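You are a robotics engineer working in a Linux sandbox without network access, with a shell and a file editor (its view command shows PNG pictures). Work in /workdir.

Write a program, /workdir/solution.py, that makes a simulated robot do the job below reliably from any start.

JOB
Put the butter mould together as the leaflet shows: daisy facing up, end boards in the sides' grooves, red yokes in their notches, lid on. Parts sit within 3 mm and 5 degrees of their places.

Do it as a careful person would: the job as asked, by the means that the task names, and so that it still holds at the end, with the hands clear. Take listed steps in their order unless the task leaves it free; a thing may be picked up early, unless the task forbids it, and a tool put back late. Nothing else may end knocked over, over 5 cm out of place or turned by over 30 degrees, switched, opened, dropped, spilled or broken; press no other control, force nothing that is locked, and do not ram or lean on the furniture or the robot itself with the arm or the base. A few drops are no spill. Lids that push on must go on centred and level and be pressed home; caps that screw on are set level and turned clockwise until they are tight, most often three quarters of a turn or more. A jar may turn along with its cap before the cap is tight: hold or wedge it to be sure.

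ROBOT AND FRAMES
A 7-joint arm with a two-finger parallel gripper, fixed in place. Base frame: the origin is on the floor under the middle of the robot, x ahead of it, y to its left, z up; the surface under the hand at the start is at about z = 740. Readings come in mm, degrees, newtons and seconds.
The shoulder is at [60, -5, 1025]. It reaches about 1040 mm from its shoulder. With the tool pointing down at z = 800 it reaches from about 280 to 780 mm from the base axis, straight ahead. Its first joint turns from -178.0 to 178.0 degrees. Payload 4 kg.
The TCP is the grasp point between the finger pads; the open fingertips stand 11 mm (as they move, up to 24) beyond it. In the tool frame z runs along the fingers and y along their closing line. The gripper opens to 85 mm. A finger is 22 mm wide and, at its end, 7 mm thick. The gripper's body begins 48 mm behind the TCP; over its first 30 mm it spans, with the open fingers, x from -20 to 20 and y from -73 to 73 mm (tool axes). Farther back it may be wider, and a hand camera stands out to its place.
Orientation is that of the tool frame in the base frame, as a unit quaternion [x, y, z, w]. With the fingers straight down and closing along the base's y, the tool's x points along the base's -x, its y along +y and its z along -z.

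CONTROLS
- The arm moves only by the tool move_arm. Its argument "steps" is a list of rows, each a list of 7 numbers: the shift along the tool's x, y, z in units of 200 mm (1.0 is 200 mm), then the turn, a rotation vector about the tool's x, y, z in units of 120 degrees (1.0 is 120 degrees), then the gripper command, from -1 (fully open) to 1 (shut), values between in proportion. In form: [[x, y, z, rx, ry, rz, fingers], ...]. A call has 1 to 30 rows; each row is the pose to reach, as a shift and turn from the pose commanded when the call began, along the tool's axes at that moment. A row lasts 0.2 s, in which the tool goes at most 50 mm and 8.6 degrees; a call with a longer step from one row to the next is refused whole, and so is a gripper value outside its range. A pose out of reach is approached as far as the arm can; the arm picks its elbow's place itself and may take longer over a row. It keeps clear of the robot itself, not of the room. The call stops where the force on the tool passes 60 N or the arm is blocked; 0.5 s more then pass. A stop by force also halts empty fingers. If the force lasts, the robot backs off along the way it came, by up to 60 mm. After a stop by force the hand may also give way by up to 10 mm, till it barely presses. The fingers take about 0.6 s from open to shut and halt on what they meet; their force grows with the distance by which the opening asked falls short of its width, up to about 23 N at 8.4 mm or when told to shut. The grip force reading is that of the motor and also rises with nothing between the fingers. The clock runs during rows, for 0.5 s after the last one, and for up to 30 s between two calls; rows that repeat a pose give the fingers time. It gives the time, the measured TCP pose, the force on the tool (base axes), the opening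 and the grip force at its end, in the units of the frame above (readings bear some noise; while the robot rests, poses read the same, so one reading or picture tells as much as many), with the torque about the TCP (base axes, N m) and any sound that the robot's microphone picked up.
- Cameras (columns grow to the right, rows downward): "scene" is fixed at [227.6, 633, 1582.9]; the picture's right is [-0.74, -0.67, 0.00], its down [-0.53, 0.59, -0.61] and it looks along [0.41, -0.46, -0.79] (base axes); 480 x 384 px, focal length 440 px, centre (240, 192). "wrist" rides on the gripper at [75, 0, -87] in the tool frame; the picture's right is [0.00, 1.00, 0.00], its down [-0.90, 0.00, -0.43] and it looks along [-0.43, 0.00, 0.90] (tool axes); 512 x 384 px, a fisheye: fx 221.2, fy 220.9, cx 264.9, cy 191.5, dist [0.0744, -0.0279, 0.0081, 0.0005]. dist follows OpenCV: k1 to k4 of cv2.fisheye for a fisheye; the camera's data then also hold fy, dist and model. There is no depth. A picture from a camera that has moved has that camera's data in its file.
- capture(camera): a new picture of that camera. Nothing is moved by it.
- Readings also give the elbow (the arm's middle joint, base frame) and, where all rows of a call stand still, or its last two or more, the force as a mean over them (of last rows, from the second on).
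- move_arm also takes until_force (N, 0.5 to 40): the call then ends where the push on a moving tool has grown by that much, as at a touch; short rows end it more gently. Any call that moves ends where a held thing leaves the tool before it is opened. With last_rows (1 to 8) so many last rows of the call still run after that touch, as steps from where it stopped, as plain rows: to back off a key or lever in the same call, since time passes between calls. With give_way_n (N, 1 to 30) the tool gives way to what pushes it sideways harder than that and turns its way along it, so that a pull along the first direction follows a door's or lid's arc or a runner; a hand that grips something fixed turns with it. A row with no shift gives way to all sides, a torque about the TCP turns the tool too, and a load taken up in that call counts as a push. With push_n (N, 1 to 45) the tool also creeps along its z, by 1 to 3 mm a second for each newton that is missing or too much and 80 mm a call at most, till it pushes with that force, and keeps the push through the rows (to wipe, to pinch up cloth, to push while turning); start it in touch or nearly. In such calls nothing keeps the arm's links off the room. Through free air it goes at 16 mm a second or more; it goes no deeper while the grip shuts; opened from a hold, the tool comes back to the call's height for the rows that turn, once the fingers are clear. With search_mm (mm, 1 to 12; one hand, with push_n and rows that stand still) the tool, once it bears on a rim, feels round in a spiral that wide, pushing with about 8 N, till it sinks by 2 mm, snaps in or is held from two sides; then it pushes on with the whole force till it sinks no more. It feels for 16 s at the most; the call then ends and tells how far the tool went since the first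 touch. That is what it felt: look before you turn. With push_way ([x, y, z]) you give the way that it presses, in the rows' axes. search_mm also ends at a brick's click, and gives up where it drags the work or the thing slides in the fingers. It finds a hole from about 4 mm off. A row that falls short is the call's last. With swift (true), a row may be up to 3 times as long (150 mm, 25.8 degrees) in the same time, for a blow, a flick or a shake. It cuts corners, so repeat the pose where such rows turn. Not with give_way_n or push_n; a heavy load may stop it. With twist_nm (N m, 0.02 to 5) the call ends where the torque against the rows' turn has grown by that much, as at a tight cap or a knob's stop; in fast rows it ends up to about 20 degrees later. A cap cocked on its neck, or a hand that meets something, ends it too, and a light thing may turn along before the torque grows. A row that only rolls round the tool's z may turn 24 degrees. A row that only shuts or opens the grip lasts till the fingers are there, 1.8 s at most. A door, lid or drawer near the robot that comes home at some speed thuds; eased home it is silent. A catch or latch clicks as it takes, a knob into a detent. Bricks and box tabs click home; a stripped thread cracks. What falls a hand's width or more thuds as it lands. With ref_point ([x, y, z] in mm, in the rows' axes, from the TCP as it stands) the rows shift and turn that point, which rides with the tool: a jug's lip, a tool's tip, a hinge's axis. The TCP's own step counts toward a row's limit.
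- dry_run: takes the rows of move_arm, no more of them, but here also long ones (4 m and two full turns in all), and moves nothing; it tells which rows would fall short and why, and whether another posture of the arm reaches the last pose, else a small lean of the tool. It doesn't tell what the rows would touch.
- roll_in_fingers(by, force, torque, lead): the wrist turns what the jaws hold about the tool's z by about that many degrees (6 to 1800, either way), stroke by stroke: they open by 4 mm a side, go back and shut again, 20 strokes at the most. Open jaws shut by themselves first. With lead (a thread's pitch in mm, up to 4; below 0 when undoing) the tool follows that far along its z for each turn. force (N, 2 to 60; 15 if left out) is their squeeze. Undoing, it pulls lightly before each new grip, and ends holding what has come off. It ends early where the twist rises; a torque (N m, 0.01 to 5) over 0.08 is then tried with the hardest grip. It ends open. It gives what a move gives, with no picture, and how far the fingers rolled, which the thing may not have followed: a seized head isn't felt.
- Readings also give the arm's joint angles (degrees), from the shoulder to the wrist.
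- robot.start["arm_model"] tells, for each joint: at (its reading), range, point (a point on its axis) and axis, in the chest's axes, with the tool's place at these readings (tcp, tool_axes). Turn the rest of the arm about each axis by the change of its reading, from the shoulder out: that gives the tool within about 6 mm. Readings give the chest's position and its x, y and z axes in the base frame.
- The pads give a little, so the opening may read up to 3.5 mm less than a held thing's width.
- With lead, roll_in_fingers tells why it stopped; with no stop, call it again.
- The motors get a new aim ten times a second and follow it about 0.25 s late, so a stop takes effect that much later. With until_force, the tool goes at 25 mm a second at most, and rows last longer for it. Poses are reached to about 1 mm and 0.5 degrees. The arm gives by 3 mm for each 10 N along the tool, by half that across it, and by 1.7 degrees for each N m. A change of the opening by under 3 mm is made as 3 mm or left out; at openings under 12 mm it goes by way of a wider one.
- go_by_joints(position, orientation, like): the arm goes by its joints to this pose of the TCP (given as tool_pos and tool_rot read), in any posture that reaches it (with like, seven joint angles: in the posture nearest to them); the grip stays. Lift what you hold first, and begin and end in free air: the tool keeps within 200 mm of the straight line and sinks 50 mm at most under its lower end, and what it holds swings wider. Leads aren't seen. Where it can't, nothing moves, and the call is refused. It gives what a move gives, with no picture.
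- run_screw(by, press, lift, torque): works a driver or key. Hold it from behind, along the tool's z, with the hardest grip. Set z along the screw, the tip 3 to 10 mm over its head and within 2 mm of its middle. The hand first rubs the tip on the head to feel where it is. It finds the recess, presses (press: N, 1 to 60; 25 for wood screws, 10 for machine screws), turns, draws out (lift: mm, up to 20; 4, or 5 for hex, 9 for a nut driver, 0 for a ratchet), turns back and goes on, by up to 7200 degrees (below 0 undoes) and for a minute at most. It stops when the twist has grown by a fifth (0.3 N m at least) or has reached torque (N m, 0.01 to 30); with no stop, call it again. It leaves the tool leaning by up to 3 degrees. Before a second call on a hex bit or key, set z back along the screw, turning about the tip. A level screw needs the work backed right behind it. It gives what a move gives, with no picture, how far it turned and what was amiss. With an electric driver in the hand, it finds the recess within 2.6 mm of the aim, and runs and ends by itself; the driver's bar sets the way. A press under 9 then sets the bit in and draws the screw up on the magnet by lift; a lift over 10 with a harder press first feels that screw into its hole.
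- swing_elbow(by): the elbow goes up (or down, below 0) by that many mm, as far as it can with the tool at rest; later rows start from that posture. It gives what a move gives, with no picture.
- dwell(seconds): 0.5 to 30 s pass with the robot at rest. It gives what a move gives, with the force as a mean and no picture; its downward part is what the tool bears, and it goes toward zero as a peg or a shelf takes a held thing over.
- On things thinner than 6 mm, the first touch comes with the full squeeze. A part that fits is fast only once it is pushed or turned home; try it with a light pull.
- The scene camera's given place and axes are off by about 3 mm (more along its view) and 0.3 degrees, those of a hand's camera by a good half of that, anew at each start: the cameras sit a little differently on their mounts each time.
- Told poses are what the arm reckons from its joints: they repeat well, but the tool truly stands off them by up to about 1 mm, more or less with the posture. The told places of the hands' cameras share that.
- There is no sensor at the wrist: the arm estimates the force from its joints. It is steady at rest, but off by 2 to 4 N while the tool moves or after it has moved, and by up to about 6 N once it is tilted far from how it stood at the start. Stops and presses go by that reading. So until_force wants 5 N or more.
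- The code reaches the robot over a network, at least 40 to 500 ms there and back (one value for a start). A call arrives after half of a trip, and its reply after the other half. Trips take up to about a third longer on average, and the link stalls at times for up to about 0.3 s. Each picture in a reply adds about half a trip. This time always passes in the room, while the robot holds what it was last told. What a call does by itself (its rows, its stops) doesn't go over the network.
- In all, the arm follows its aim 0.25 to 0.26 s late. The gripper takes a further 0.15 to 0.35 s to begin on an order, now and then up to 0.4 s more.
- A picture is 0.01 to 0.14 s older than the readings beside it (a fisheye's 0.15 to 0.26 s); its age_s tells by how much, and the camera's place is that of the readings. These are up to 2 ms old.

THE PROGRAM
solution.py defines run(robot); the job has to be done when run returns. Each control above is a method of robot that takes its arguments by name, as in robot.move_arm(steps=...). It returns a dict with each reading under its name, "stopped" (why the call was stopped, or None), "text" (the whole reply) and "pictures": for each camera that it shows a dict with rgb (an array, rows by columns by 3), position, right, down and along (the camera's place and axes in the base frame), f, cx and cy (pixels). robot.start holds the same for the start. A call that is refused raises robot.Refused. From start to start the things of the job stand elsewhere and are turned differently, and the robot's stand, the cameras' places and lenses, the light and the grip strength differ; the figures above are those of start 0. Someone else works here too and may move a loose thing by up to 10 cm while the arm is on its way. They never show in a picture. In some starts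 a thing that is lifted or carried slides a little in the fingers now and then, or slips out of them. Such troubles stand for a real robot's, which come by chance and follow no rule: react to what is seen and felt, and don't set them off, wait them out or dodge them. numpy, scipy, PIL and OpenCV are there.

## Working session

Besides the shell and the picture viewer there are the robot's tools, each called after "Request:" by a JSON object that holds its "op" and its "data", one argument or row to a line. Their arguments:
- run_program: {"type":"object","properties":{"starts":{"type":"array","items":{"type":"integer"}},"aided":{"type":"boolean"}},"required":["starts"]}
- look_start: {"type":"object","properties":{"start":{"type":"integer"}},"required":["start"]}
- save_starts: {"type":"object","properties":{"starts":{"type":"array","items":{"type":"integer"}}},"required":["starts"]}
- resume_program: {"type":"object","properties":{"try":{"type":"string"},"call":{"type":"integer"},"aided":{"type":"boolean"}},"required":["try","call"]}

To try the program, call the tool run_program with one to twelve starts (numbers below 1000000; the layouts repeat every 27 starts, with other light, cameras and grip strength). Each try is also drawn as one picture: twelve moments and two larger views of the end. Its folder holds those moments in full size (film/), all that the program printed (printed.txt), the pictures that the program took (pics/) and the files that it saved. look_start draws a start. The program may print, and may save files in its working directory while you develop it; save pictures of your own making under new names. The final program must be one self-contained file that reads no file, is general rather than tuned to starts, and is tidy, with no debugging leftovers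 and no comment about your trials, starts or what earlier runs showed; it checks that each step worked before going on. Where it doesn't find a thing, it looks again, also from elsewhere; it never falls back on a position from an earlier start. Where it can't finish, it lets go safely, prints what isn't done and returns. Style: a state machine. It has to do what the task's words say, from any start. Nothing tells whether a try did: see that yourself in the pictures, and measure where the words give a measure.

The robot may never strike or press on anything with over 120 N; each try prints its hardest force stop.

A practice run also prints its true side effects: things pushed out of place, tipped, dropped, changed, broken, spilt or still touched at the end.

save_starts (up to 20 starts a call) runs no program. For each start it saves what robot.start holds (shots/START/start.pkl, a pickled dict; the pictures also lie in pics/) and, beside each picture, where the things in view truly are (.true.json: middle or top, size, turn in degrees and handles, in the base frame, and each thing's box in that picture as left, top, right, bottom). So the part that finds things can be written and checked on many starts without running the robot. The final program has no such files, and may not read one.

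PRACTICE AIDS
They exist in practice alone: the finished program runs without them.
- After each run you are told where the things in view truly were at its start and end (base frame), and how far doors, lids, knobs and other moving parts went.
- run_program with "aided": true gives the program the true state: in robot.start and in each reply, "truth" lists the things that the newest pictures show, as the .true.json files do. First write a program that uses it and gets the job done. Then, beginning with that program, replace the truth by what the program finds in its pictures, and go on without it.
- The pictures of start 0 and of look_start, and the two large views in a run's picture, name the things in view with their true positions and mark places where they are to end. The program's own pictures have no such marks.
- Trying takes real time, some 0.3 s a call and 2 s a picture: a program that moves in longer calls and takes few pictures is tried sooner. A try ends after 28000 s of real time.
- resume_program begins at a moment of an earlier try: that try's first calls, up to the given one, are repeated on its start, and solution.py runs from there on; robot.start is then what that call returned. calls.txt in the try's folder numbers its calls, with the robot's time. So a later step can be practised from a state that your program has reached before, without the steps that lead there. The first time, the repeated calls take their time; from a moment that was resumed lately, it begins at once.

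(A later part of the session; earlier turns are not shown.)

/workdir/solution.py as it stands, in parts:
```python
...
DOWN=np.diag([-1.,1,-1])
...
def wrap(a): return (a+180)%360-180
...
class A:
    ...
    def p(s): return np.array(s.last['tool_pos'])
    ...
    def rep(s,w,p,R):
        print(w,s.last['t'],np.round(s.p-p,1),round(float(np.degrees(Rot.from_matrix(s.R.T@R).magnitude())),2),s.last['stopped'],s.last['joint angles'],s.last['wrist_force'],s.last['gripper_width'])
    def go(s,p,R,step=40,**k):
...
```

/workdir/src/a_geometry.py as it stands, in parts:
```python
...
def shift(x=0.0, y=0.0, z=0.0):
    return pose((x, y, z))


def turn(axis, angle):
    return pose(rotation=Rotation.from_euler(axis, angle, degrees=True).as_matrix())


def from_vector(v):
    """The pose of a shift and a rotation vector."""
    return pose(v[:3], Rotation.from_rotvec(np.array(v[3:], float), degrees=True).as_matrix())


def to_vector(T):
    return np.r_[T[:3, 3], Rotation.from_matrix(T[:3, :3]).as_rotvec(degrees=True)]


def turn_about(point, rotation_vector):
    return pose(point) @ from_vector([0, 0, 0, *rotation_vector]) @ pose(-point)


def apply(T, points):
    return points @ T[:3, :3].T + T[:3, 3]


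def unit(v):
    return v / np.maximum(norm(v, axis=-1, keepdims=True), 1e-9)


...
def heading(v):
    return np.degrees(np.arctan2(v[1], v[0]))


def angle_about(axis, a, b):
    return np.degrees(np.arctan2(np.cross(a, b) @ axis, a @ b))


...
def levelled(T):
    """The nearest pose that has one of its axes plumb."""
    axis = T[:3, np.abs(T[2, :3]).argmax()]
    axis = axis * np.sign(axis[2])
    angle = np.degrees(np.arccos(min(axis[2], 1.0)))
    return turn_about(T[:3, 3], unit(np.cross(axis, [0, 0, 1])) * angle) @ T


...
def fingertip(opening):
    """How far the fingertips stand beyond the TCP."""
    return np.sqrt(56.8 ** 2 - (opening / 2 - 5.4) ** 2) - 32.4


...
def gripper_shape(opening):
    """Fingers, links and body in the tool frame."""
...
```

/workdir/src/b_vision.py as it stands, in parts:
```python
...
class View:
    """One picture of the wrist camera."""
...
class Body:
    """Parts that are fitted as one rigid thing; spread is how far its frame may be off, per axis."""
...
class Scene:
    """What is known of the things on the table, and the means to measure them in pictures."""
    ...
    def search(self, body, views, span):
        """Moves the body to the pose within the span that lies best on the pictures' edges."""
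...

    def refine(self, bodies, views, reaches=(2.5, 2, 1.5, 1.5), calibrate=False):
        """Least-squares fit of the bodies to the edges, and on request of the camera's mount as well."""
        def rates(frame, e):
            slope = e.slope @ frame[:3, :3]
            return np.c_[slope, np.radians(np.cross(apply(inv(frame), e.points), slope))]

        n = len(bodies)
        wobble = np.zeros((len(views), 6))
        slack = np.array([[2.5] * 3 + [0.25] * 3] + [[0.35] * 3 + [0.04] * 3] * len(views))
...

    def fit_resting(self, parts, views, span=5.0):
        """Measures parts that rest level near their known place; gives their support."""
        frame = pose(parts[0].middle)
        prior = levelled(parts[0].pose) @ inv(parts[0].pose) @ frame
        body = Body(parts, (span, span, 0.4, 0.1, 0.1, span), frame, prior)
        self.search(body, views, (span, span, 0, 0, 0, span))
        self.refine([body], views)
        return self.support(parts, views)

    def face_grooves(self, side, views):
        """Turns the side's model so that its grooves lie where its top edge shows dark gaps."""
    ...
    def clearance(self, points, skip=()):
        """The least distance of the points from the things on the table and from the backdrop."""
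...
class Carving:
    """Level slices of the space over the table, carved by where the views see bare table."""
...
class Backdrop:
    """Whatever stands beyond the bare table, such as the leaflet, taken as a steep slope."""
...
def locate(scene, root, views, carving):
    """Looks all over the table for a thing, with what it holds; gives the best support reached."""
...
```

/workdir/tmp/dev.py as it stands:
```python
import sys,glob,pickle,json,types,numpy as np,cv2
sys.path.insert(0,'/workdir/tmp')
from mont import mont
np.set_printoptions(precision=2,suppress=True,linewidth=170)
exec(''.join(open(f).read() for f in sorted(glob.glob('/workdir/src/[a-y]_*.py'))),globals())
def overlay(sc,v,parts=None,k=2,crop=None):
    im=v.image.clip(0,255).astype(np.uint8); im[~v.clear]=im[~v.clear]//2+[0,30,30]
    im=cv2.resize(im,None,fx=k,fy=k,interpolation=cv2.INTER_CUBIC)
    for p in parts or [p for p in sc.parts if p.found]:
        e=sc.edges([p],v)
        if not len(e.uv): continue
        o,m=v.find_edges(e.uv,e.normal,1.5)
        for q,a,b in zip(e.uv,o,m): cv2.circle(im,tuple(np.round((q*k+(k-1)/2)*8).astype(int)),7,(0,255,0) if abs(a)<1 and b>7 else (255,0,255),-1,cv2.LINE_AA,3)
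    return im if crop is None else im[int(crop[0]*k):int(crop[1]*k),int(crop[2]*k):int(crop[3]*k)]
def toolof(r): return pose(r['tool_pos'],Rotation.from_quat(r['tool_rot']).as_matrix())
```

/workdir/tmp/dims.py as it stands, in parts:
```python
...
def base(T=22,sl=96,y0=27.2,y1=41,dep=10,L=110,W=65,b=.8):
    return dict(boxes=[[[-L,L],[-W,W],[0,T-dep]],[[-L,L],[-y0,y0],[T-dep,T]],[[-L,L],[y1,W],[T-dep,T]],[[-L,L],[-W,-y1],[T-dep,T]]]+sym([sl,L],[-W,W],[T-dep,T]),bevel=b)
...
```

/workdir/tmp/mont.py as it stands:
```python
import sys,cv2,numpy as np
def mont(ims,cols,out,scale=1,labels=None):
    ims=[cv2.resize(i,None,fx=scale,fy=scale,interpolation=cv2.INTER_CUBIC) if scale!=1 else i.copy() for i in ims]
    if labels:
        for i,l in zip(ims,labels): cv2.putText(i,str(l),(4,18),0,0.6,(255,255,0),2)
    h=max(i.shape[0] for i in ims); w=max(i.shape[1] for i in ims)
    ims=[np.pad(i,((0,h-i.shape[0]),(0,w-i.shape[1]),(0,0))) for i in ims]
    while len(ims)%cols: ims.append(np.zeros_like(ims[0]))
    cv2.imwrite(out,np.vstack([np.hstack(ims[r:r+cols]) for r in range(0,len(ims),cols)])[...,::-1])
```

View /workdir/tmp/a.png

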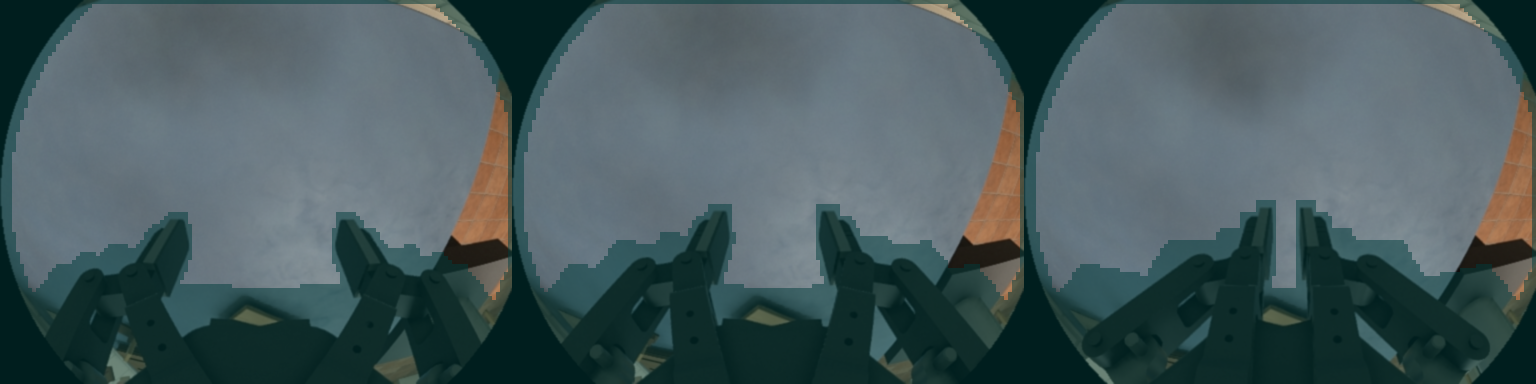

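```bash
cd /workdir; cat > src/c_arm.py <<'E'
# ---------------------------------------------------------------- the arm

class Trouble(Exception):
    """A step did not go as it should."""


class Kinematics:
    """The arm with its elbow up, as the start's arm model describes it."""

    def __init__(self, start):
        model = start['arm_model']
        points = np.array(model['point'])
        self.shoulder = np.array(start['chest position']) + [points[0, 0], points[0, 1], points[1, 2]]
        self.upper, self.fore = norm(points[3] - points[1]), norm(points[5] - points[3])
        self.hand = norm(np.array(model['tcp']) - points[5])

    def to_wrist(self, tool):
        return tool[:3, 3] - self.hand * tool[:3, 2] - self.shoulder

    def spare(self, tool):
        """How much farther the arm could stretch."""
        return self.upper + self.fore - norm(self.to_wrist(tool))

    def joints(self, tool):
        wrist, a, b = self.to_wrist(tool), self.upper, self.fore
        bend = np.arccos(np.clip((wrist @ wrist - a * a - b * b) / (2 * a * b), -1, 1))
        lean = np.arccos(unit(wrist)[2]) - np.arctan2(b * np.sin(bend), a + b * np.cos(bend))
        out, across, up = turn('z', heading(wrist))[:3, :3].T
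        forearm = out * np.sin(lean + bend) + up * np.cos(lean + bend)
        hinge = unit(np.cross(forearm, tool[:3, 2]))
        return np.array([heading(wrist), np.degrees(lean), 0, np.degrees(bend), angle_about(-forearm, across, hinge),
                         angle_about(hinge, forearm, tool[:3, 2]), angle_about(-tool[:3, 2], -hinge, tool[:3, 1])])

    def strain(self, tool):
        """A cost that rises as the joints near their limits."""
        q = np.abs(self.joints(tool))
        return float((np.maximum(q[3:] - [128, 100, 100, 115], 0) ** 3 / np.array([6, 25, 7, 25]) ** 3).sum())

    def within_reach(self, tool, pivot=None, axis=None, most=60.0, spare=10.0):
        """The pose leant about the pivot by just as much as the arm needs to reach it."""
        pivot = tool[:3, 3] if pivot is None else pivot
        inward = unit(np.cross(self.to_wrist(tool), [0, 0, 1]))
        axis = inward if axis is None else axis * np.sign(axis @ inward)
        leant, angle = tool, 0.0
        while self.spare(leant) < spare - 0.1 and angle < most:
            angle = min(most, angle + max(np.degrees((spare - self.spare(leant)) / self.hand), 0.05))
            leant = turn_about(pivot, axis * angle) @ tool
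        return leant

    def arc(self, start, goal, roll_now, height, bow):
        """Poses that rise to the height, swing round the shoulder and come down, within the wrist's range."""
        def describe(tool):
            place = tool[:3, 3] - self.shoulder
            yaw = heading(tool[:3, 1]) - 90
            tilt = to_vector(turn('z', -yaw) @ tool @ DOWN)[3:]
            return np.r_[heading(place), norm(place[:2]), tool[2, 3], yaw - heading(place), tilt]

        a, b = describe(start), describe(goal)
        roll = self.joints(goal)[6] - roll_now
        b[3] = a[3] + roll + wrap(b[3] - a[3] - roll)
        over_a, over_b = a.copy(), b.copy()
        over_a[2], over_b[2] = max(a[2], height), max(b[2], height)
        way = over_b - over_a
        length = norm([np.radians(way[0]) * max(a[1], b[1]), abs(way[1]) + 2 * bow, way[2]])
        rows = int(max(length / 28, np.hypot(way[0] + way[3], norm(way[4:])) / 5)) + 2
        states = [a + (over_a - a) * t for t in eased(over_a[2] - a[2], 20)]
        states += [over_a + way * t - np.eye(7)[1] * bow * np.sin(np.pi * t) for t in eased(rows, 1)]
        states += [over_b + (b - over_b) * t for t in eased(over_b[2] - b[2], 20)]
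        spare = min(10.0, self.spare(start), self.spare(goal))
        foot = shift(*self.shoulder[:2])
        return [self.within_reach(foot @ turn('z', s[0]) @ shift(s[1], 0, s[2]) @ turn('z', s[3])
                                  @ from_vector([0, 0, 0, *s[4:]]) @ DOWN, spare=spare) for s in states]


def eased(length, step):
    """Fractions of a way of that length, about a step apart, which start and end gently."""
    n = int(np.ceil(length / step))
    return (1 - np.cos(np.pi * np.arange(1, n + 1) / max(n, 1))) / 2


class Arm:
    """Sends poses to the robot and keeps account of the pose that it was last told."""

    def __init__(self, robot):
        self.robot, self.reading = robot, robot.start
        self.aim, self.fingers = self.pose, -1.0

    @property
    def pose(self):
        return pose(self.reading['tool_pos'], Rotation.from_quat(self.reading['tool_rot']).as_matrix())

    @property
    def opening(self):
        return float(np.clip(self.reading['gripper_width'], 0, 85))

    def follow(self, poses, touching=False, **options):
        """Goes through the poses; tells whether the robot went all the way."""
        rows, last = [], self.aim
        for goal in poses:
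            step = to_vector(inv(last) @ goal)
            n = int(max(norm(step[:3]) / 48, norm(step[3:]) / 8.2)) + 1
            rows += [last @ from_vector(step * (i + 1) / n) for i in range(n)]
            last = goal
        while rows:
            steps = np.array([to_vector(inv(self.aim) @ row) for row in rows[:30]])
            n = int(np.cumprod(norm(steps[:, 3:], axis=1) < 170).sum())
            scaled = np.c_[steps[:n, :3] / 200, steps[:n, 3:] / 120, np.full(n, self.fingers)]
            self.reading = self.robot.move_arm(steps=scaled.tolist(), **options)
            self.aim, rows = rows[n - 1], rows[n:]
            error = to_vector(inv(self.aim) @ self.pose)
            if self.reading['stopped'] or norm(error[:3]) > (12 if touching else 4) or norm(error[3:]) > 3:
                self.aim = self.pose
                return False
            if not touching:
                self.aim = self.aim @ from_vector(0.3 * error)
        return True

    def line(self, goal, step=15.0, **options):
        way = to_vector(inv(self.aim) @ goal)
        n = int(max(norm(way[:3]) / step, norm(way[3:]) / 4)) + 1
        return self.follow([self.aim @ from_vector(way * min(i + 1, n) / n) for i in range(n + 1)], **options)

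    def set_fingers(self, opening):
        self.fingers = float(np.clip(1 - opening / 42.5, -1, 1))
        self.follow([self.aim], touching=True)

    def take_posture(self, goal, joints):
        self.reading = self.robot.go_by_joints(position=goal[:3, 3].tolist(), like=joints.tolist(),
                                               orientation=Rotation.from_matrix(goal[:3, :3]).as_quat().tolist())
        self.aim = goal if gap(goal, self.pose)[0] < 2 else self.pose


E
cat > src/d_plan.py <<'E'
# ---------------------------------------------------------------- planning

# width: between the fingers; low: how far down the fingers reach, from the part's foot; offsets and yaws: the
# grips to choose from; seats: x, y, z and turn on the base; gates: the heights over its seat at which the part
# can catch on a rim; roll: by how much it may lean on its way in.
Kind = namedtuple('Kind', 'width low offsets yaws seats gates roll')
KINDS = {
    DAISY: Kind(53.6, 2, (0,), (0, 180), [(0, 0, 23, 0)], (7,), 3),
    SIDE: Kind(12, 36, (0, 18, -18, 36, -36), (0, 180), [(0, -34, 14, 0), (0, 34, 14, 180)], (9,), 6),
    END: Kind(8, 29, (0,), (0, 180), [(-58, 0, 23, 90), (58, 0, 23, 90)], (51, 13), 4),
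    YOKE: Kind(16, 33, (0,), (0, 180), [(-78, 0, 42, 90), (78, 0, 42, 90)], (26, 6), 9),
    LID: Kind(26, 25, (0,), range(0, 360, 30), [(0, 0, 62, 0)], (12,), 3),
}
HOVER = 12.0
PAD = np.array([(x, 0, z) for x in np.linspace(-11, 11, 12) for z in np.linspace(-36, 0, 25)])

Plan = namedtuple('Plan', 'cost part seat flip grip opening')


def grips(shape):
    """Tool poses in the part's frame, each with a cost; a lean above 0 raises the camera."""
    kind = KINDS[shape]
    for offset, yaw, lean in itertools.product(kind.offsets, kind.yaws, (0, 8, -8, 16, -16, 24, -24, 32, 40)):
        tip = shift(z=kind.low + 11 * np.sin(np.radians(abs(lean)))) @ turn('y', lean) @ DOWN
        pad = apply(tip, PAD)
        centred = shift(-pad[pad[:, 2] < shape.high[2], 0].mean())
        cost = (lean / (25 if lean > 0 else 14)) ** 2 + (offset / 25) ** 2 + 0.5 * abs(np.sin(np.radians(yaw)))
        yield cost, shift(offset) @ turn('z', yaw) @ centred @ tip @ shift(z=-fingertip(kind.width))


class Planner:
    """Chooses which part goes to which seat, and how it is held."""

    def __init__(self, scene, kinematics):
        self.scene, self.kinematics = scene, kinematics

    def seat_pose(self, shape, seat, flip=0):
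        """Where a part belongs, going by where the parts that take it actually sit."""
        scene, (x, y, z, yaw) = self.scene, seat
        sides, ends = ([inv(scene.base.pose) @ p.pose for p in parts if p.holder is scene.base]
                       for parts in (scene.sides, scene.ends))
        if shape in (END, YOKE) and len(sides) == 2:
            a, b = sorted((apply(T, np.array([x * T[0, 0], 0, 57])) for T in sides), key=lambda p: p[1])
            (x, y, _), yaw = (a + b) / 2, heading(b - a)
        elif shape is LID and len(sides) == len(ends) == 2:
            x = np.mean([apply(T, np.array([0, 0, 51]))[0] for T in ends])
            y = np.mean([apply(T, np.array([0, 0, 60]))[1] for T in sides])
        return scene.base.pose @ shift(x, y, z) @ turn('z', yaw + flip)

    def tool_for(self, shape, place, grip, pivot_height, most, spare=4.0):
        """The tool's pose with the part at that place, rolled about the part's length if the reach needs it."""
        pivot = apply(place, np.array([0, 0, pivot_height]))
        return self.kinematics.within_reach(place @ grip, pivot, place[:3, 0], most, spare)

    def tool_to_pick(self, part, grip, spare=4.0):
        return self.tool_for(part.shape, part.pose, grip, 5, 7, spare)

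    def tool_to_seat(self, shape, seat_pose, grip, height, spare=4.0):
        kind = KINDS[shape]
        pivot_height = 26 if shape is YOKE else max(kind.gates[0] - height, 0) / 2
        return self.tool_for(shape, seat_pose @ shift(z=height), grip, pivot_height, kind.roll, spare)

    def room(self, tool, opening, part, grip=None):
        """The clearance of the hand, and of the part if it is held with that grip."""
        points = [gripper_shape(opening).skin, CAMERA_BODY.skin]
        if grip is not None:
            points.append(apply(inv(grip), part.shape.skin))
        return self.scene.clearance(apply(tool, np.vstack(points)), [part])

    def reach_cost(self, tool, level):
        lacking = max(7.5 - self.kinematics.spare(tool), 0)
        return (self.kinematics.strain(tool) + 1.5 * gap(tool, level)[1] + 2 * lacking
                + max(25 - self.kinematics.spare(tool), 0) / 30)

    def seat_cost(self, part, seat_pose, grip):
        kind = KINDS[part.shape]
        return max(self.reach_cost(self.tool_to_seat(part.shape, seat_pose, grip, height, 7.5),
                                   seat_pose @ shift(z=height) @ grip) for height in (0, kind.gates[0] + 3))

    def best_for(self, part, seat, held=None):
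        kind = KINDS[part.shape]
        options = []
        for cost, grip in grips(part.shape) if held is None else [(0, held)]:
            if held is None:
                cost += self.reach_cost(self.tool_to_pick(part, grip, 7.5), part.pose @ grip)
            for flip in (0,) if part.shape is SIDE else (0, 180):
                options.append((cost + self.seat_cost(part, self.seat_pose(part.shape, seat, flip), grip), flip, grip))
        best = None
        for cost, flip, grip in sorted(options, key=lambda option: option[0]):
            if best and cost >= best.cost:
                break
            seated = self.tool_to_seat(part.shape, self.seat_pose(part.shape, seat, flip), grip, 0)
            cost += 3 * max(0.5 - self.room(seated, kind.width + 6, part), 0)
            for opening, extra in ((kind.width + 16, 0), (kind.width + 7, 1)):
                room = self.room(self.tool_to_pick(part, grip), opening, part) if held is None else 9
                plan = Plan(cost + extra + 3 * max(3 - room, 0), part, seat, flip, grip, opening)
                if best is None or plan.cost < best.cost:
                    best = plan
        return best

    def choose(self, parts, seats):
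        """The easiest move of the best way to share the parts out among the seats."""
        ways = [[self.best_for(part, seat) for part, seat in zip(parts, order)]
                for order in itertools.permutations(seats)]
        return min(min(ways, key=lambda way: sum(plan.cost for plan in way)), key=lambda plan: plan.cost)


E
cat > src/e_job.py <<'E'
# ---------------------------------------------------------------- the job

SEEN = 0.5
ORDER = (DAISY, SIDE, END, YOKE, LID)
# Places to look from: bearing and distance from the shoulder, and the tool's outward tilt.
LOOKOUTS = ((50, 420, 0), (12, 420, 0), (-25, 420, 0), (-24, 640, 18), (10, 640, 18), (42, 640, 18))
FEELING = [(r * np.cos(a), r * np.sin(a)) for r, n in ((1.1, 6), (2.1, 10))
           for a in np.pi / 2 + np.arange(n) * 2 * np.pi / n]


class Assembly:
    """The state machine. Each state is a method that returns the next state, or None at the end."""

    def __init__(self, robot):
        self.robot = robot
        self.arm, self.kinematics, self.scene = Arm(robot), Kinematics(robot.start), Scene()
        self.planner = Planner(self.scene, self.kinematics)
        self.seats = {}
        self.plan = None
        self.grip = None
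        self.troubles = 0

    def run(self):
        state = self.begin
        while state:
            try:
                state = state()
            except (Trouble, self.robot.Refused) as trouble:
                print(f'{state.__name__}: {trouble}')
                self.troubles += 1
                state = None

    # ------------------------------------------------------------ means

    def look(self):
        picture = self.robot.capture(camera='wrist')['pictures']['wrist']
        if self.grip is not None:
            self.plan.part.pose = self.arm.pose @ inv(self.grip)
        return View(picture, self.arm.pose, self.arm.opening, self.scene.mount)

    def check_hold(self):
        if self.grip is not None and abs(self.arm.opening - KINDS[self.plan.part.shape].width + 1) > 4:
            raise Trouble(f'the {self.plan.part.name} is not between the fingers')

    def move(self, goal, step=15.0, **options):
        arrived = self.arm.line(goal, step, **options)
        self.check_hold()
        if not arrived:
            raise Trouble(f'the arm stopped short ({self.arm.reading["stopped"]})')

    def travel(self, goal):
        """Goes to a pose in free air by the lowest arc that clears everything."""
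        arm, kinematics = self.arm, self.kinematics
        part = self.plan.part if self.grip is not None else None
        lowest = min(arm.aim[2, 3], goal[2, 3])
        wanted = min([20] + [self.planner.room(T, arm.opening, part, self.grip) - 2 for T in (arm.aim, goal)])
        best_cost, best = np.inf, None
        for rise, bow in itertools.product((15, 40, 70, 100, 140, 190), (0, 70, 150)):
            cost = rise / 100 + bow / 300
            if cost >= best_cost:
                continue
            path = kinematics.arc(arm.aim, goal, arm.reading['joint angles'][6], lowest + rise, bow)
            away = [min(norm((T - end)[:2, 3]) + gap(T, end)[1] for end in (arm.aim, goal)) for T in path]
            cost += max(min(wanted + a, 20) - min(self.planner.room(T, arm.opening, part, self.grip), 20)
                        for T, a in zip(path, away)).clip(0) + max(kinematics.strain(T) for T in path)
            if cost < best_cost:
                best_cost, best = cost, path
        arrived = arm.follow(best + [goal])
        self.check_hold()
        if not arrived:
            raise Trouble(f'the arm stopped on its way ({arm.reading["stopped"]})')

    def lookout(self, bearing, distance, tilt):
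        foot = shift(*self.kinematics.shoulder[:2]) @ turn('z', bearing)
        return foot @ shift(distance, 0, TABLE + 260) @ turn('y', -tilt) @ HALF_TURN @ DOWN

    def look_round(self, point, turns, distance):
        """Views of a point from several sides."""
        views = []
        for yaw in sorted(turns, reverse=self.arm.reading['joint angles'][6] > 0):
            facing = turn('z', heading(point - self.kinematics.shoulder) + 180 + yaw)
            self.travel(self.kinematics.within_reach(pose(point) @ facing @ shift(-5, 0, distance) @ DOWN, spare=25))
            views.append(self.look())
        return views

    def fit_mould(self, view):
        """Measures the base with all that sits in it, then the play of each board."""
        scene = self.scene
        group = scene.group(scene.base)
        if scene.fit_resting(group, [view], 4) < SEEN:
            raise Trouble('the mould is not where it was')
        boards = [p for p in group if p.shape in (SIDE, END)]
        if boards:
            scene.refine([Body([p], (0.25, 0.25, 0.1, 0.05, 0.05, 0.15)) for p in boards], [view], (2, 1.5, 1.5))

    def fit_held(self, view):
        """Measures how the part lies in the fingers, which leave it free to slide and swing in their plane."""
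        part, scene = self.plan.part, self.scene
        pads = shift(z=fingertip(KINDS[part.shape].width) - 8)
        twist = 4 if part.shape is LID else 0.4
        believed, best, best_pose = part.pose, 0.0, part.pose
        for slide, swing in ((5, 4), (16, 15), (25, 40)):
            part.pose = believed
            body = Body([part], (9, 0.6, 9, 0.2, 15, twist), part.pose @ self.plan.grip @ pads, view.tool @ pads)
            scene.search(body, [view], (slide, 0.8, slide, 0, swing, twist))
            scene.refine([body], [view], (3, 2.5, 2, 1.5, 1.5))
            support = scene.support([part], [view])
            if support > best + 0.02:
                best, best_pose = support, part.pose
            if best > 0.8:
                break
        part.pose = best_pose
        if best < 0.4:
            raise Trouble(f'the {part.name} cannot be made out in the fingers')
        self.grip = inv(part.pose) @ view.tool

    def sight(self):
        """Measures the held part and the mould in one picture; gives the part's seat."""
        view = self.look()
        self.fit_held(view)
        self.fit_mould(view)
        return self.seat_pose()

    def seat_pose(self):
        return self.planner.seat_pose(self.plan.part.shape, self.plan.seat, self.plan.flip)

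    def over(self, seat, height):
        """The tool's pose that holds the part this high over the seat."""
        return self.planner.tool_to_seat(self.plan.part.shape, seat, self.grip, height)

    def sink(self, seat, push_to, enough):
        """Pushes the part down, feeling round where it bears on a rim; gives the seat at which it went in."""
        for dx, dy in [(0, 0)] + FEELING:
            tried = seat @ shift(dx, dy)
            self.move(self.over(tried, push_to), 2.2, touching=True)
            if self.arm.pose[2, 3] < self.over(tried, enough)[2, 3]:
                return tried
        return None

    def misfit(self, part, seat):
        """How far any corner of the part is from where it belongs: along the table, and in height."""
        corners = np.array(list(itertools.product(*zip(part.shape.low, part.shape.high))))
        off = apply(inv(seat) @ part.pose, corners) - corners
        return norm(off[:, :2], axis=1).max(), np.abs(off[:, 2]).max()

    # ------------------------------------------------------------ states

    def begin(self):
        first = self.lookout(*LOOKOUTS[1])
        self.arm.take_posture(first, self.kinematics.joints(first))
        return self.survey

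    def survey(self):
        scene, views = self.scene, []
        for place in LOOKOUTS:
            goal = self.lookout(*place)
            self.arm.follow(self.kinematics.arc(self.arm.aim, goal, self.arm.reading['joint angles'][6], 0, 0) + [goal])
            views.append(self.look())
        carving = Carving(views)
        for root in scene.parts:
            if root.holder is None:
                found = locate(scene, root, views, carving) > SEEN
                for part in scene.group(root):
                    part.found = found
        scene.backdrop = Backdrop(carving, [p for p in scene.parts if p.found])
        if not all(p.found for p in scene.parts):
            raise Trouble('not found: ' + ', '.join(p.name for p in scene.parts if not p.found))
        for side in scene.sides:
            scene.face_grooves(side, views)
        self.views = views
        return self.calibrate

    def calibrate(self):
        """Finds how the wrist camera sits on its mount, from views of the parts from all round."""
        scene = self.scene

        def adjust(views, reaches):
            scene.refine([Body([p], (5, 5, 0.3, 0.05, 0.05, 5), prior=levelled(p.pose)) for p in scene.parts],
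                         views, reaches, calibrate=True)

        adjust(self.views, (3, 2, 1.5))
        adjust(self.views + self.look_round(scene.base.middle, (-105, 0, 105), 125), (6, 5, 4, 3, 2, 2, 1.5, 1.5))
        return self.choose

    def choose(self):
        for shape in ORDER:
            parts = [p for p in self.scene.parts if p.shape is shape]
            loose = [p for p in parts if p not in self.seats]
            if loose:
                taken = [self.seats.get(p) for p in parts]
                self.plan = self.planner.choose(loose, [s for s in KINDS[shape].seats if s not in taken])
                return self.pick
        return self.finish

    def pick(self):
        plan, part, arm = self.plan, self.plan.part, self.arm
        depth = part.shape.high[2] - KINDS[part.shape].low
        arm.set_fingers(plan.opening)
        self.travel(self.kinematics.within_reach(shift(z=depth + 22) @ self.planner.tool_to_pick(part, plan.grip)))
        view = self.look()
        if self.scene.fit_resting([part], [view]) < SEEN:
            raise Trouble(f'the {part.name} is not where it was')
        tool = self.planner.tool_to_pick(part, plan.grip)
        self.move(self.kinematics.within_reach(shift(z=depth + 6) @ tool, spare=4))
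        self.move(tool, 5, until_force=12)
        arm.set_fingers(0)
        self.grip, part.holder = plan.grip, None
        self.check_hold()
        self.move(self.kinematics.within_reach(shift(z=20) @ tool, spare=4), 6)
        return self.carry

    def carry(self):
        hover = self.over(self.seat_pose(), KINDS[self.plan.part.shape].gates[0] + HOVER + 9 * (self.plan.part.shape is SIDE))
        self.travel(self.kinematics.within_reach(hover, spare=4))
        return self.insert

    def insert(self):
        part = self.plan.part
        gates = KINDS[part.shape].gates
        shy = shift(y=-1.2 if part.shape is SIDE else 0)
        for _ in range(3):
            seat = self.sight()
            self.move(self.over(seat @ shy, max(gates[0] + 4, (inv(seat) @ part.pose)[2, 3] - 4)), 5)
            self.move(self.over(seat @ shy, gates[0] + 4), 5)
            seat = self.sight()
            for gate in gates:
                if seat is not None:
                    self.move(self.over(seat, gate + 1.5), 4, touching=gate != gates[0], until_force=15)
                    seat = self.sink(seat, gate - 3.5, gate - 2.2)
            if seat is not None and self.sink(seat, -2, 0.9) is not None:
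                sideways, high = self.misfit(part, self.sight())
                if sideways < 2.5 and high < 1.8:
                    return self.release
            self.move(self.over(self.seat_pose(), gates[0] + 8), 5)
        raise Trouble(f'the {part.name} does not go in')

    def release(self):
        part, arm = self.plan.part, self.arm
        kind = KINDS[part.shape]
        self.move(shift(z=0.3) @ arm.pose, touching=True)
        self.grip = None
        arm.set_fingers(kind.width + 7)
        clear = shift(z=part.shape.high[2] - kind.low + 20) @ arm.aim
        self.move(self.kinematics.within_reach(clear, spare=4), 8)
        view = self.look()
        self.fit_mould(view)
        body = Body([part], (2, 2, 1, 0.3, 1, 2))
        self.scene.search(body, [view], (2, 2, 2, 0, 1, 2))
        self.scene.refine([body], [view])
        sideways, high = self.misfit(part, self.seat_pose())
        if self.scene.support([part], [view]) < 0.4 or sideways > 2.8 or high > 2:
            raise Trouble(f'the {part.name} does not sit in its place')
        part.holder, self.seats[part] = self.scene.base, self.plan.seat
        return self.choose

    def finish(self):
        self.travel(self.lookout(*LOOKOUTS[1]))
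        print('The butter mould is assembled.')
        return None


def run(robot):
    Assembly(robot).run()
E
cat > src/z_tail.py <<'E'


# ---- development logging
import pickle as _pk, time as _time, traceback as _tb
np.set_printoptions(precision=1, suppress=True, linewidth=200)
_L=[]; _S={}; _G={'n':0,'pic':None}
def _log(*a): _L.append('%3d '%_G['n']+' '.join(str(round(x,2)) if isinstance(x,float) else str(x) for x in a))
def _wrap(cls,name,after=None,before=None):
    f=getattr(cls,name,None)
    if f is None: return
    def g(self,*a,**k):
        if before: before(self,*a,**k)
        r=f(self,*a,**k)
        if after: after(self,r,*a,**k)
        return r
    g.__name__=name; setattr(cls,name,g)
class _Rob:
    def __init__(s,r): s.r=r; s.start=r.start; s.Refused=r.Refused
    def __getattr__(s,n):
        f=getattr(s.r,n)
        def g(**k):
            _snap(); _G['n']+=1; r=f(**k)
            if n=='capture':
                _G['pic']=_G['n']; _G['truth']=r.get('truth')
            else: _log('   .',n[:4],len(k.get('steps',[])),r['t'],r['tool_pos'],'F',r['wrist_force'],'w',r['gripper_width'],'q',np.round(r['joint angles']).astype(int),r['stopped'] or '',*[f'{a}={b}' for a,b in r.items() if 'sound' in a or 'hear' in a or 'short' in a])
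            return r
        return g
def _snap():
    j=_G.get('job')
    if j and _G['pic']:
        _S[_G['pic']]=dict(poses=[p.pose.copy() for p in j.scene.parts],found=[p.found for p in j.scene.parts],holder=[j.scene.parts.index(p.holder) if p.holder else None for p in j.scene.parts],mount=j.scene.mount,tool=j.arm.pose,opening=j.arm.opening,grip=j.grip,plan=j.plan and (j.scene.parts.index(j.plan.part),j.plan.seat,j.plan.flip,j.plan.grip),truth=_G.get('truth'),state=_G.get('state')); _G['pic']=None
def _st(n):
    def b(s,*a): _snap(); _G['state']=n; _log('STATE',n,'cpu',round(_time.process_time()))
    return b
for _n in 'begin survey calibrate choose pick carry insert release finish recover inspect give_up put_down right tip_over check'.split(): _wrap(Assembly,_n,before=_st(_n))
def _plan(s,p,*a):
    k=s.kinematics; t=s.tool_to_pick(p.part,p.grip); sp=s.seat_pose(p.part.shape,p.seat,p.flip); u=s.tool_to_seat(p.part.shape,sp,p.grip,KINDS[p.part.shape].gates[0])
    _log('PLAN',p.part.name,p.part.middle,p.seat,'cost',float(p.cost),'lean',round(np.degrees(np.arcsin(p.grip[2,0]))),'x',round(p.grip[0,3]),'open',p.opening,'roll',float(gap(t,p.part.pose@p.grip)[1]),float(gap(u,sp@p.grip)[1]),'j7',round(k.joints(t)[6]),round(k.joints(u)[6]))
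_wrap(Planner,'choose',_plan)
_wrap(Scene,'fit_resting',lambda s,r,parts,views,*a,**k:_log('  rest',parts[0].name,len(parts),r,parts[0].pose[:3,3],float(heading(parts[0].pose[:3,0]))))
_wrap(Assembly,'fit_held',lambda s,r,v:_log('  held',s.scene.support([s.plan.part],[v]),to_vector(shift(z=-16)@inv(s.grip)@s.plan.grip@shift(z=16))))
_wrap(Assembly,'sight',lambda s,r:_log('  sight',to_vector(inv(r)@s.plan.part.pose)))
_wrap(Assembly,'sink',lambda s,r,seat,to,*a:_log('  SINK',to,None if r is None else (inv(seat)@r)[:2,3],'at',float(s.arm.pose[2,3]-s.over(seat,0)[2,3]),'F',s.arm.reading['wrist_force']))
_wrap(Assembly,'misfit',lambda s,r,p,seat:_log('  MISFIT',p.name,np.array(r),to_vector(inv(seat)@p.pose)))
_wrap(Assembly,'calibrate',lambda s,r:_log('  mount',to_vector(s.scene.mount).round(2).tolist()))
_print=print
def print(*a): _log('PRINT',*a); _print(*a)
def run(robot):
    try:
        _G['job']=j=Assembly(_Rob(robot))
        if 'HOOK' in globals(): HOOK(j)
        j.run()
    except Exception:
        print(_tb.format_exc()[-900:])
    finally:
        _snap(); open('log.txt','w').write('\n'.join(_L)+'\n'); _pk.dump(_S,open('snaps.pkl','wb'))
E
cat > build.sh <<'E'
#!/bin/bash
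# ./build.sh -> dev build with logging tail; ./build.sh final -> clean; ./build.sh hook.py -> dev + hook
cd /workdir
if [ "$1" = final ]; then cat src/[a-y]_*.py > solution.py; else cat src/[a-z]_*.py $1 > solution.py; fi
python3 -c "import solution"
E
chmod +x build.sh; ./build.sh
cd tmp; python3 -c "
from dev import *
k=Kinematics(pickle.load(open('../shots/0/start.pkl','rb'))); print(k.shoulder,k.upper,k.fore,k.hand)
S=pickle.load(open('../data/close0.pkl','rb'))
for i in (1,8,16,23,36): print(k.joints(toolof(S[i][2])),S[i][2]['joint angles'])
"
```

```text
[  60.1    0.  1024.9] 420.7866561572503 314.4437151542387 309.50008077543373
[ 20.07  40.44   0.    92.09  16.03  27.42 -32.91] [21.2, 40.4, 2.2, 92.0, 12.7, 27.3, -29.9]
[ 48.36  58.35   0.    55.96  21.28  48.14 -51.41] [49.1, 58.3, 2.1, 55.9, 18.8, 47.9, -50.0]
[ 24.86  51.53   0.    81.53 -31.47  70.39 -41.02] [24.7, 51.6, -0.1, 81.4, -31.3, 70.5, -41.0]
[15.72 52.62  0.   83.15 23.51 79.03 25.41] [15.0, 52.7, -1.0, 82.9, 24.2, 79.4, 25.0]
[ 55.5   38.35   0.   119.02  54.89  37.49  38.78] [57.1, 38.3, 2.5, 119.0, 53.2, 36.3, 40.5]
```

Request:
{"op": "run_program", "data": {
  "starts": [1],
  "aided": true
}}

```text
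start 1: the program ran to its end; ended at 30 s after 13 calls; force stops 0; side effects: none; picture: runs/009_start1/film.png
truly, at the start (base frame, mm): mould base middle [429.0, 203.0, 756.0], turned -44.0 degrees; daisy plate middle [438.0, -18.0, 747.0], turned 61.0 degrees; grooved side middle [635.0, 395.0, 776.0], turned -69.0 degrees; end board middle [669.0, 18.0, 771.0], turned -57.0 degrees; locking yoke middle [453.0, 401.0, 761.0], turned -111.0 degrees; grooved side middle [691.0, 416.0, 776.0], turned -69.0 degrees; end board middle [715.0, 48.0, 771.0], turned -57.0 degrees; locking yoke middle [558.0, 444.0, 761.0], turned -94.0 degrees; mould lid middle [678.0, -167.0, 764.0], turned 173.0 degrees; narrow drying stand middle [692.0, 33.0, 748.0], turned -57.0 degrees
truly, at the end (base frame, mm): mould base middle [429.0, 203.0, 756.0], turned -44.0 degrees; grooved side middle [635.0, 395.0, 776.0], turned -69.0 degrees; end board middle [669.0, 18.0, 771.0], turned -57.0 degrees; locking yoke middle [453.0, 401.0, 761.0], turned -111.0 degrees; grooved side middle [691.0, 416.0, 776.0], turned -69.0 degrees; end board middle [715.0, 48.0, 771.0], turned -57.0 degrees; locking yoke middle [558.0, 444.0, 761.0], turned -94.0 degrees; mould lid middle [678.0, -167.0, 764.0], turned 173.0 degrees; wide drying stand middle [663.0, 405.0, 748.0], turned -69.0 degrees
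~~^^
  File "solution.py", line 835, in run
    state = state()
  File "solution.py", line 1084, in g
    r=f(self,*a,**k)
  File "solution.py", line 1084, in g
    r=f(self,*a,**k)
  File "solution.py", line 990, in calibrate
    adjust(self.views + self.look_round(scene.base.middle, (-105, 0, 105), 125), (6, 5, 4, 3, 2, 2, 1.5, 1.5))
                        ~~~~~~~~~~~~~~~^^^^^^^^^^^^^^^^^^^^^^^^^^^^^^^^^^^^^^^^
  File "solution.py", line 890, in look_round
    self.travel(self.kinematics.within_reach(pose(point) @ facing @ shift(-5, 0, distance) @ DOWN, spare=25))
    ~~~~~~~~~~~^^^^^^^^^^^^^^^^^^^^^^^^^^^^^^^^^^^^^^^^^^^^^^^^^^^^^^^^^^^^^^^^^^^^^^^^^^^^^^^^^^^^^^^^^^^^^^
  File "solution.py", line 873, in travel
    for T, a in zip(path, away)).clip(0) + max(kinematics.strain(T) for T in path)
                                 ^^^^
AttributeError: 'int' object has no attribute 'clip'
```

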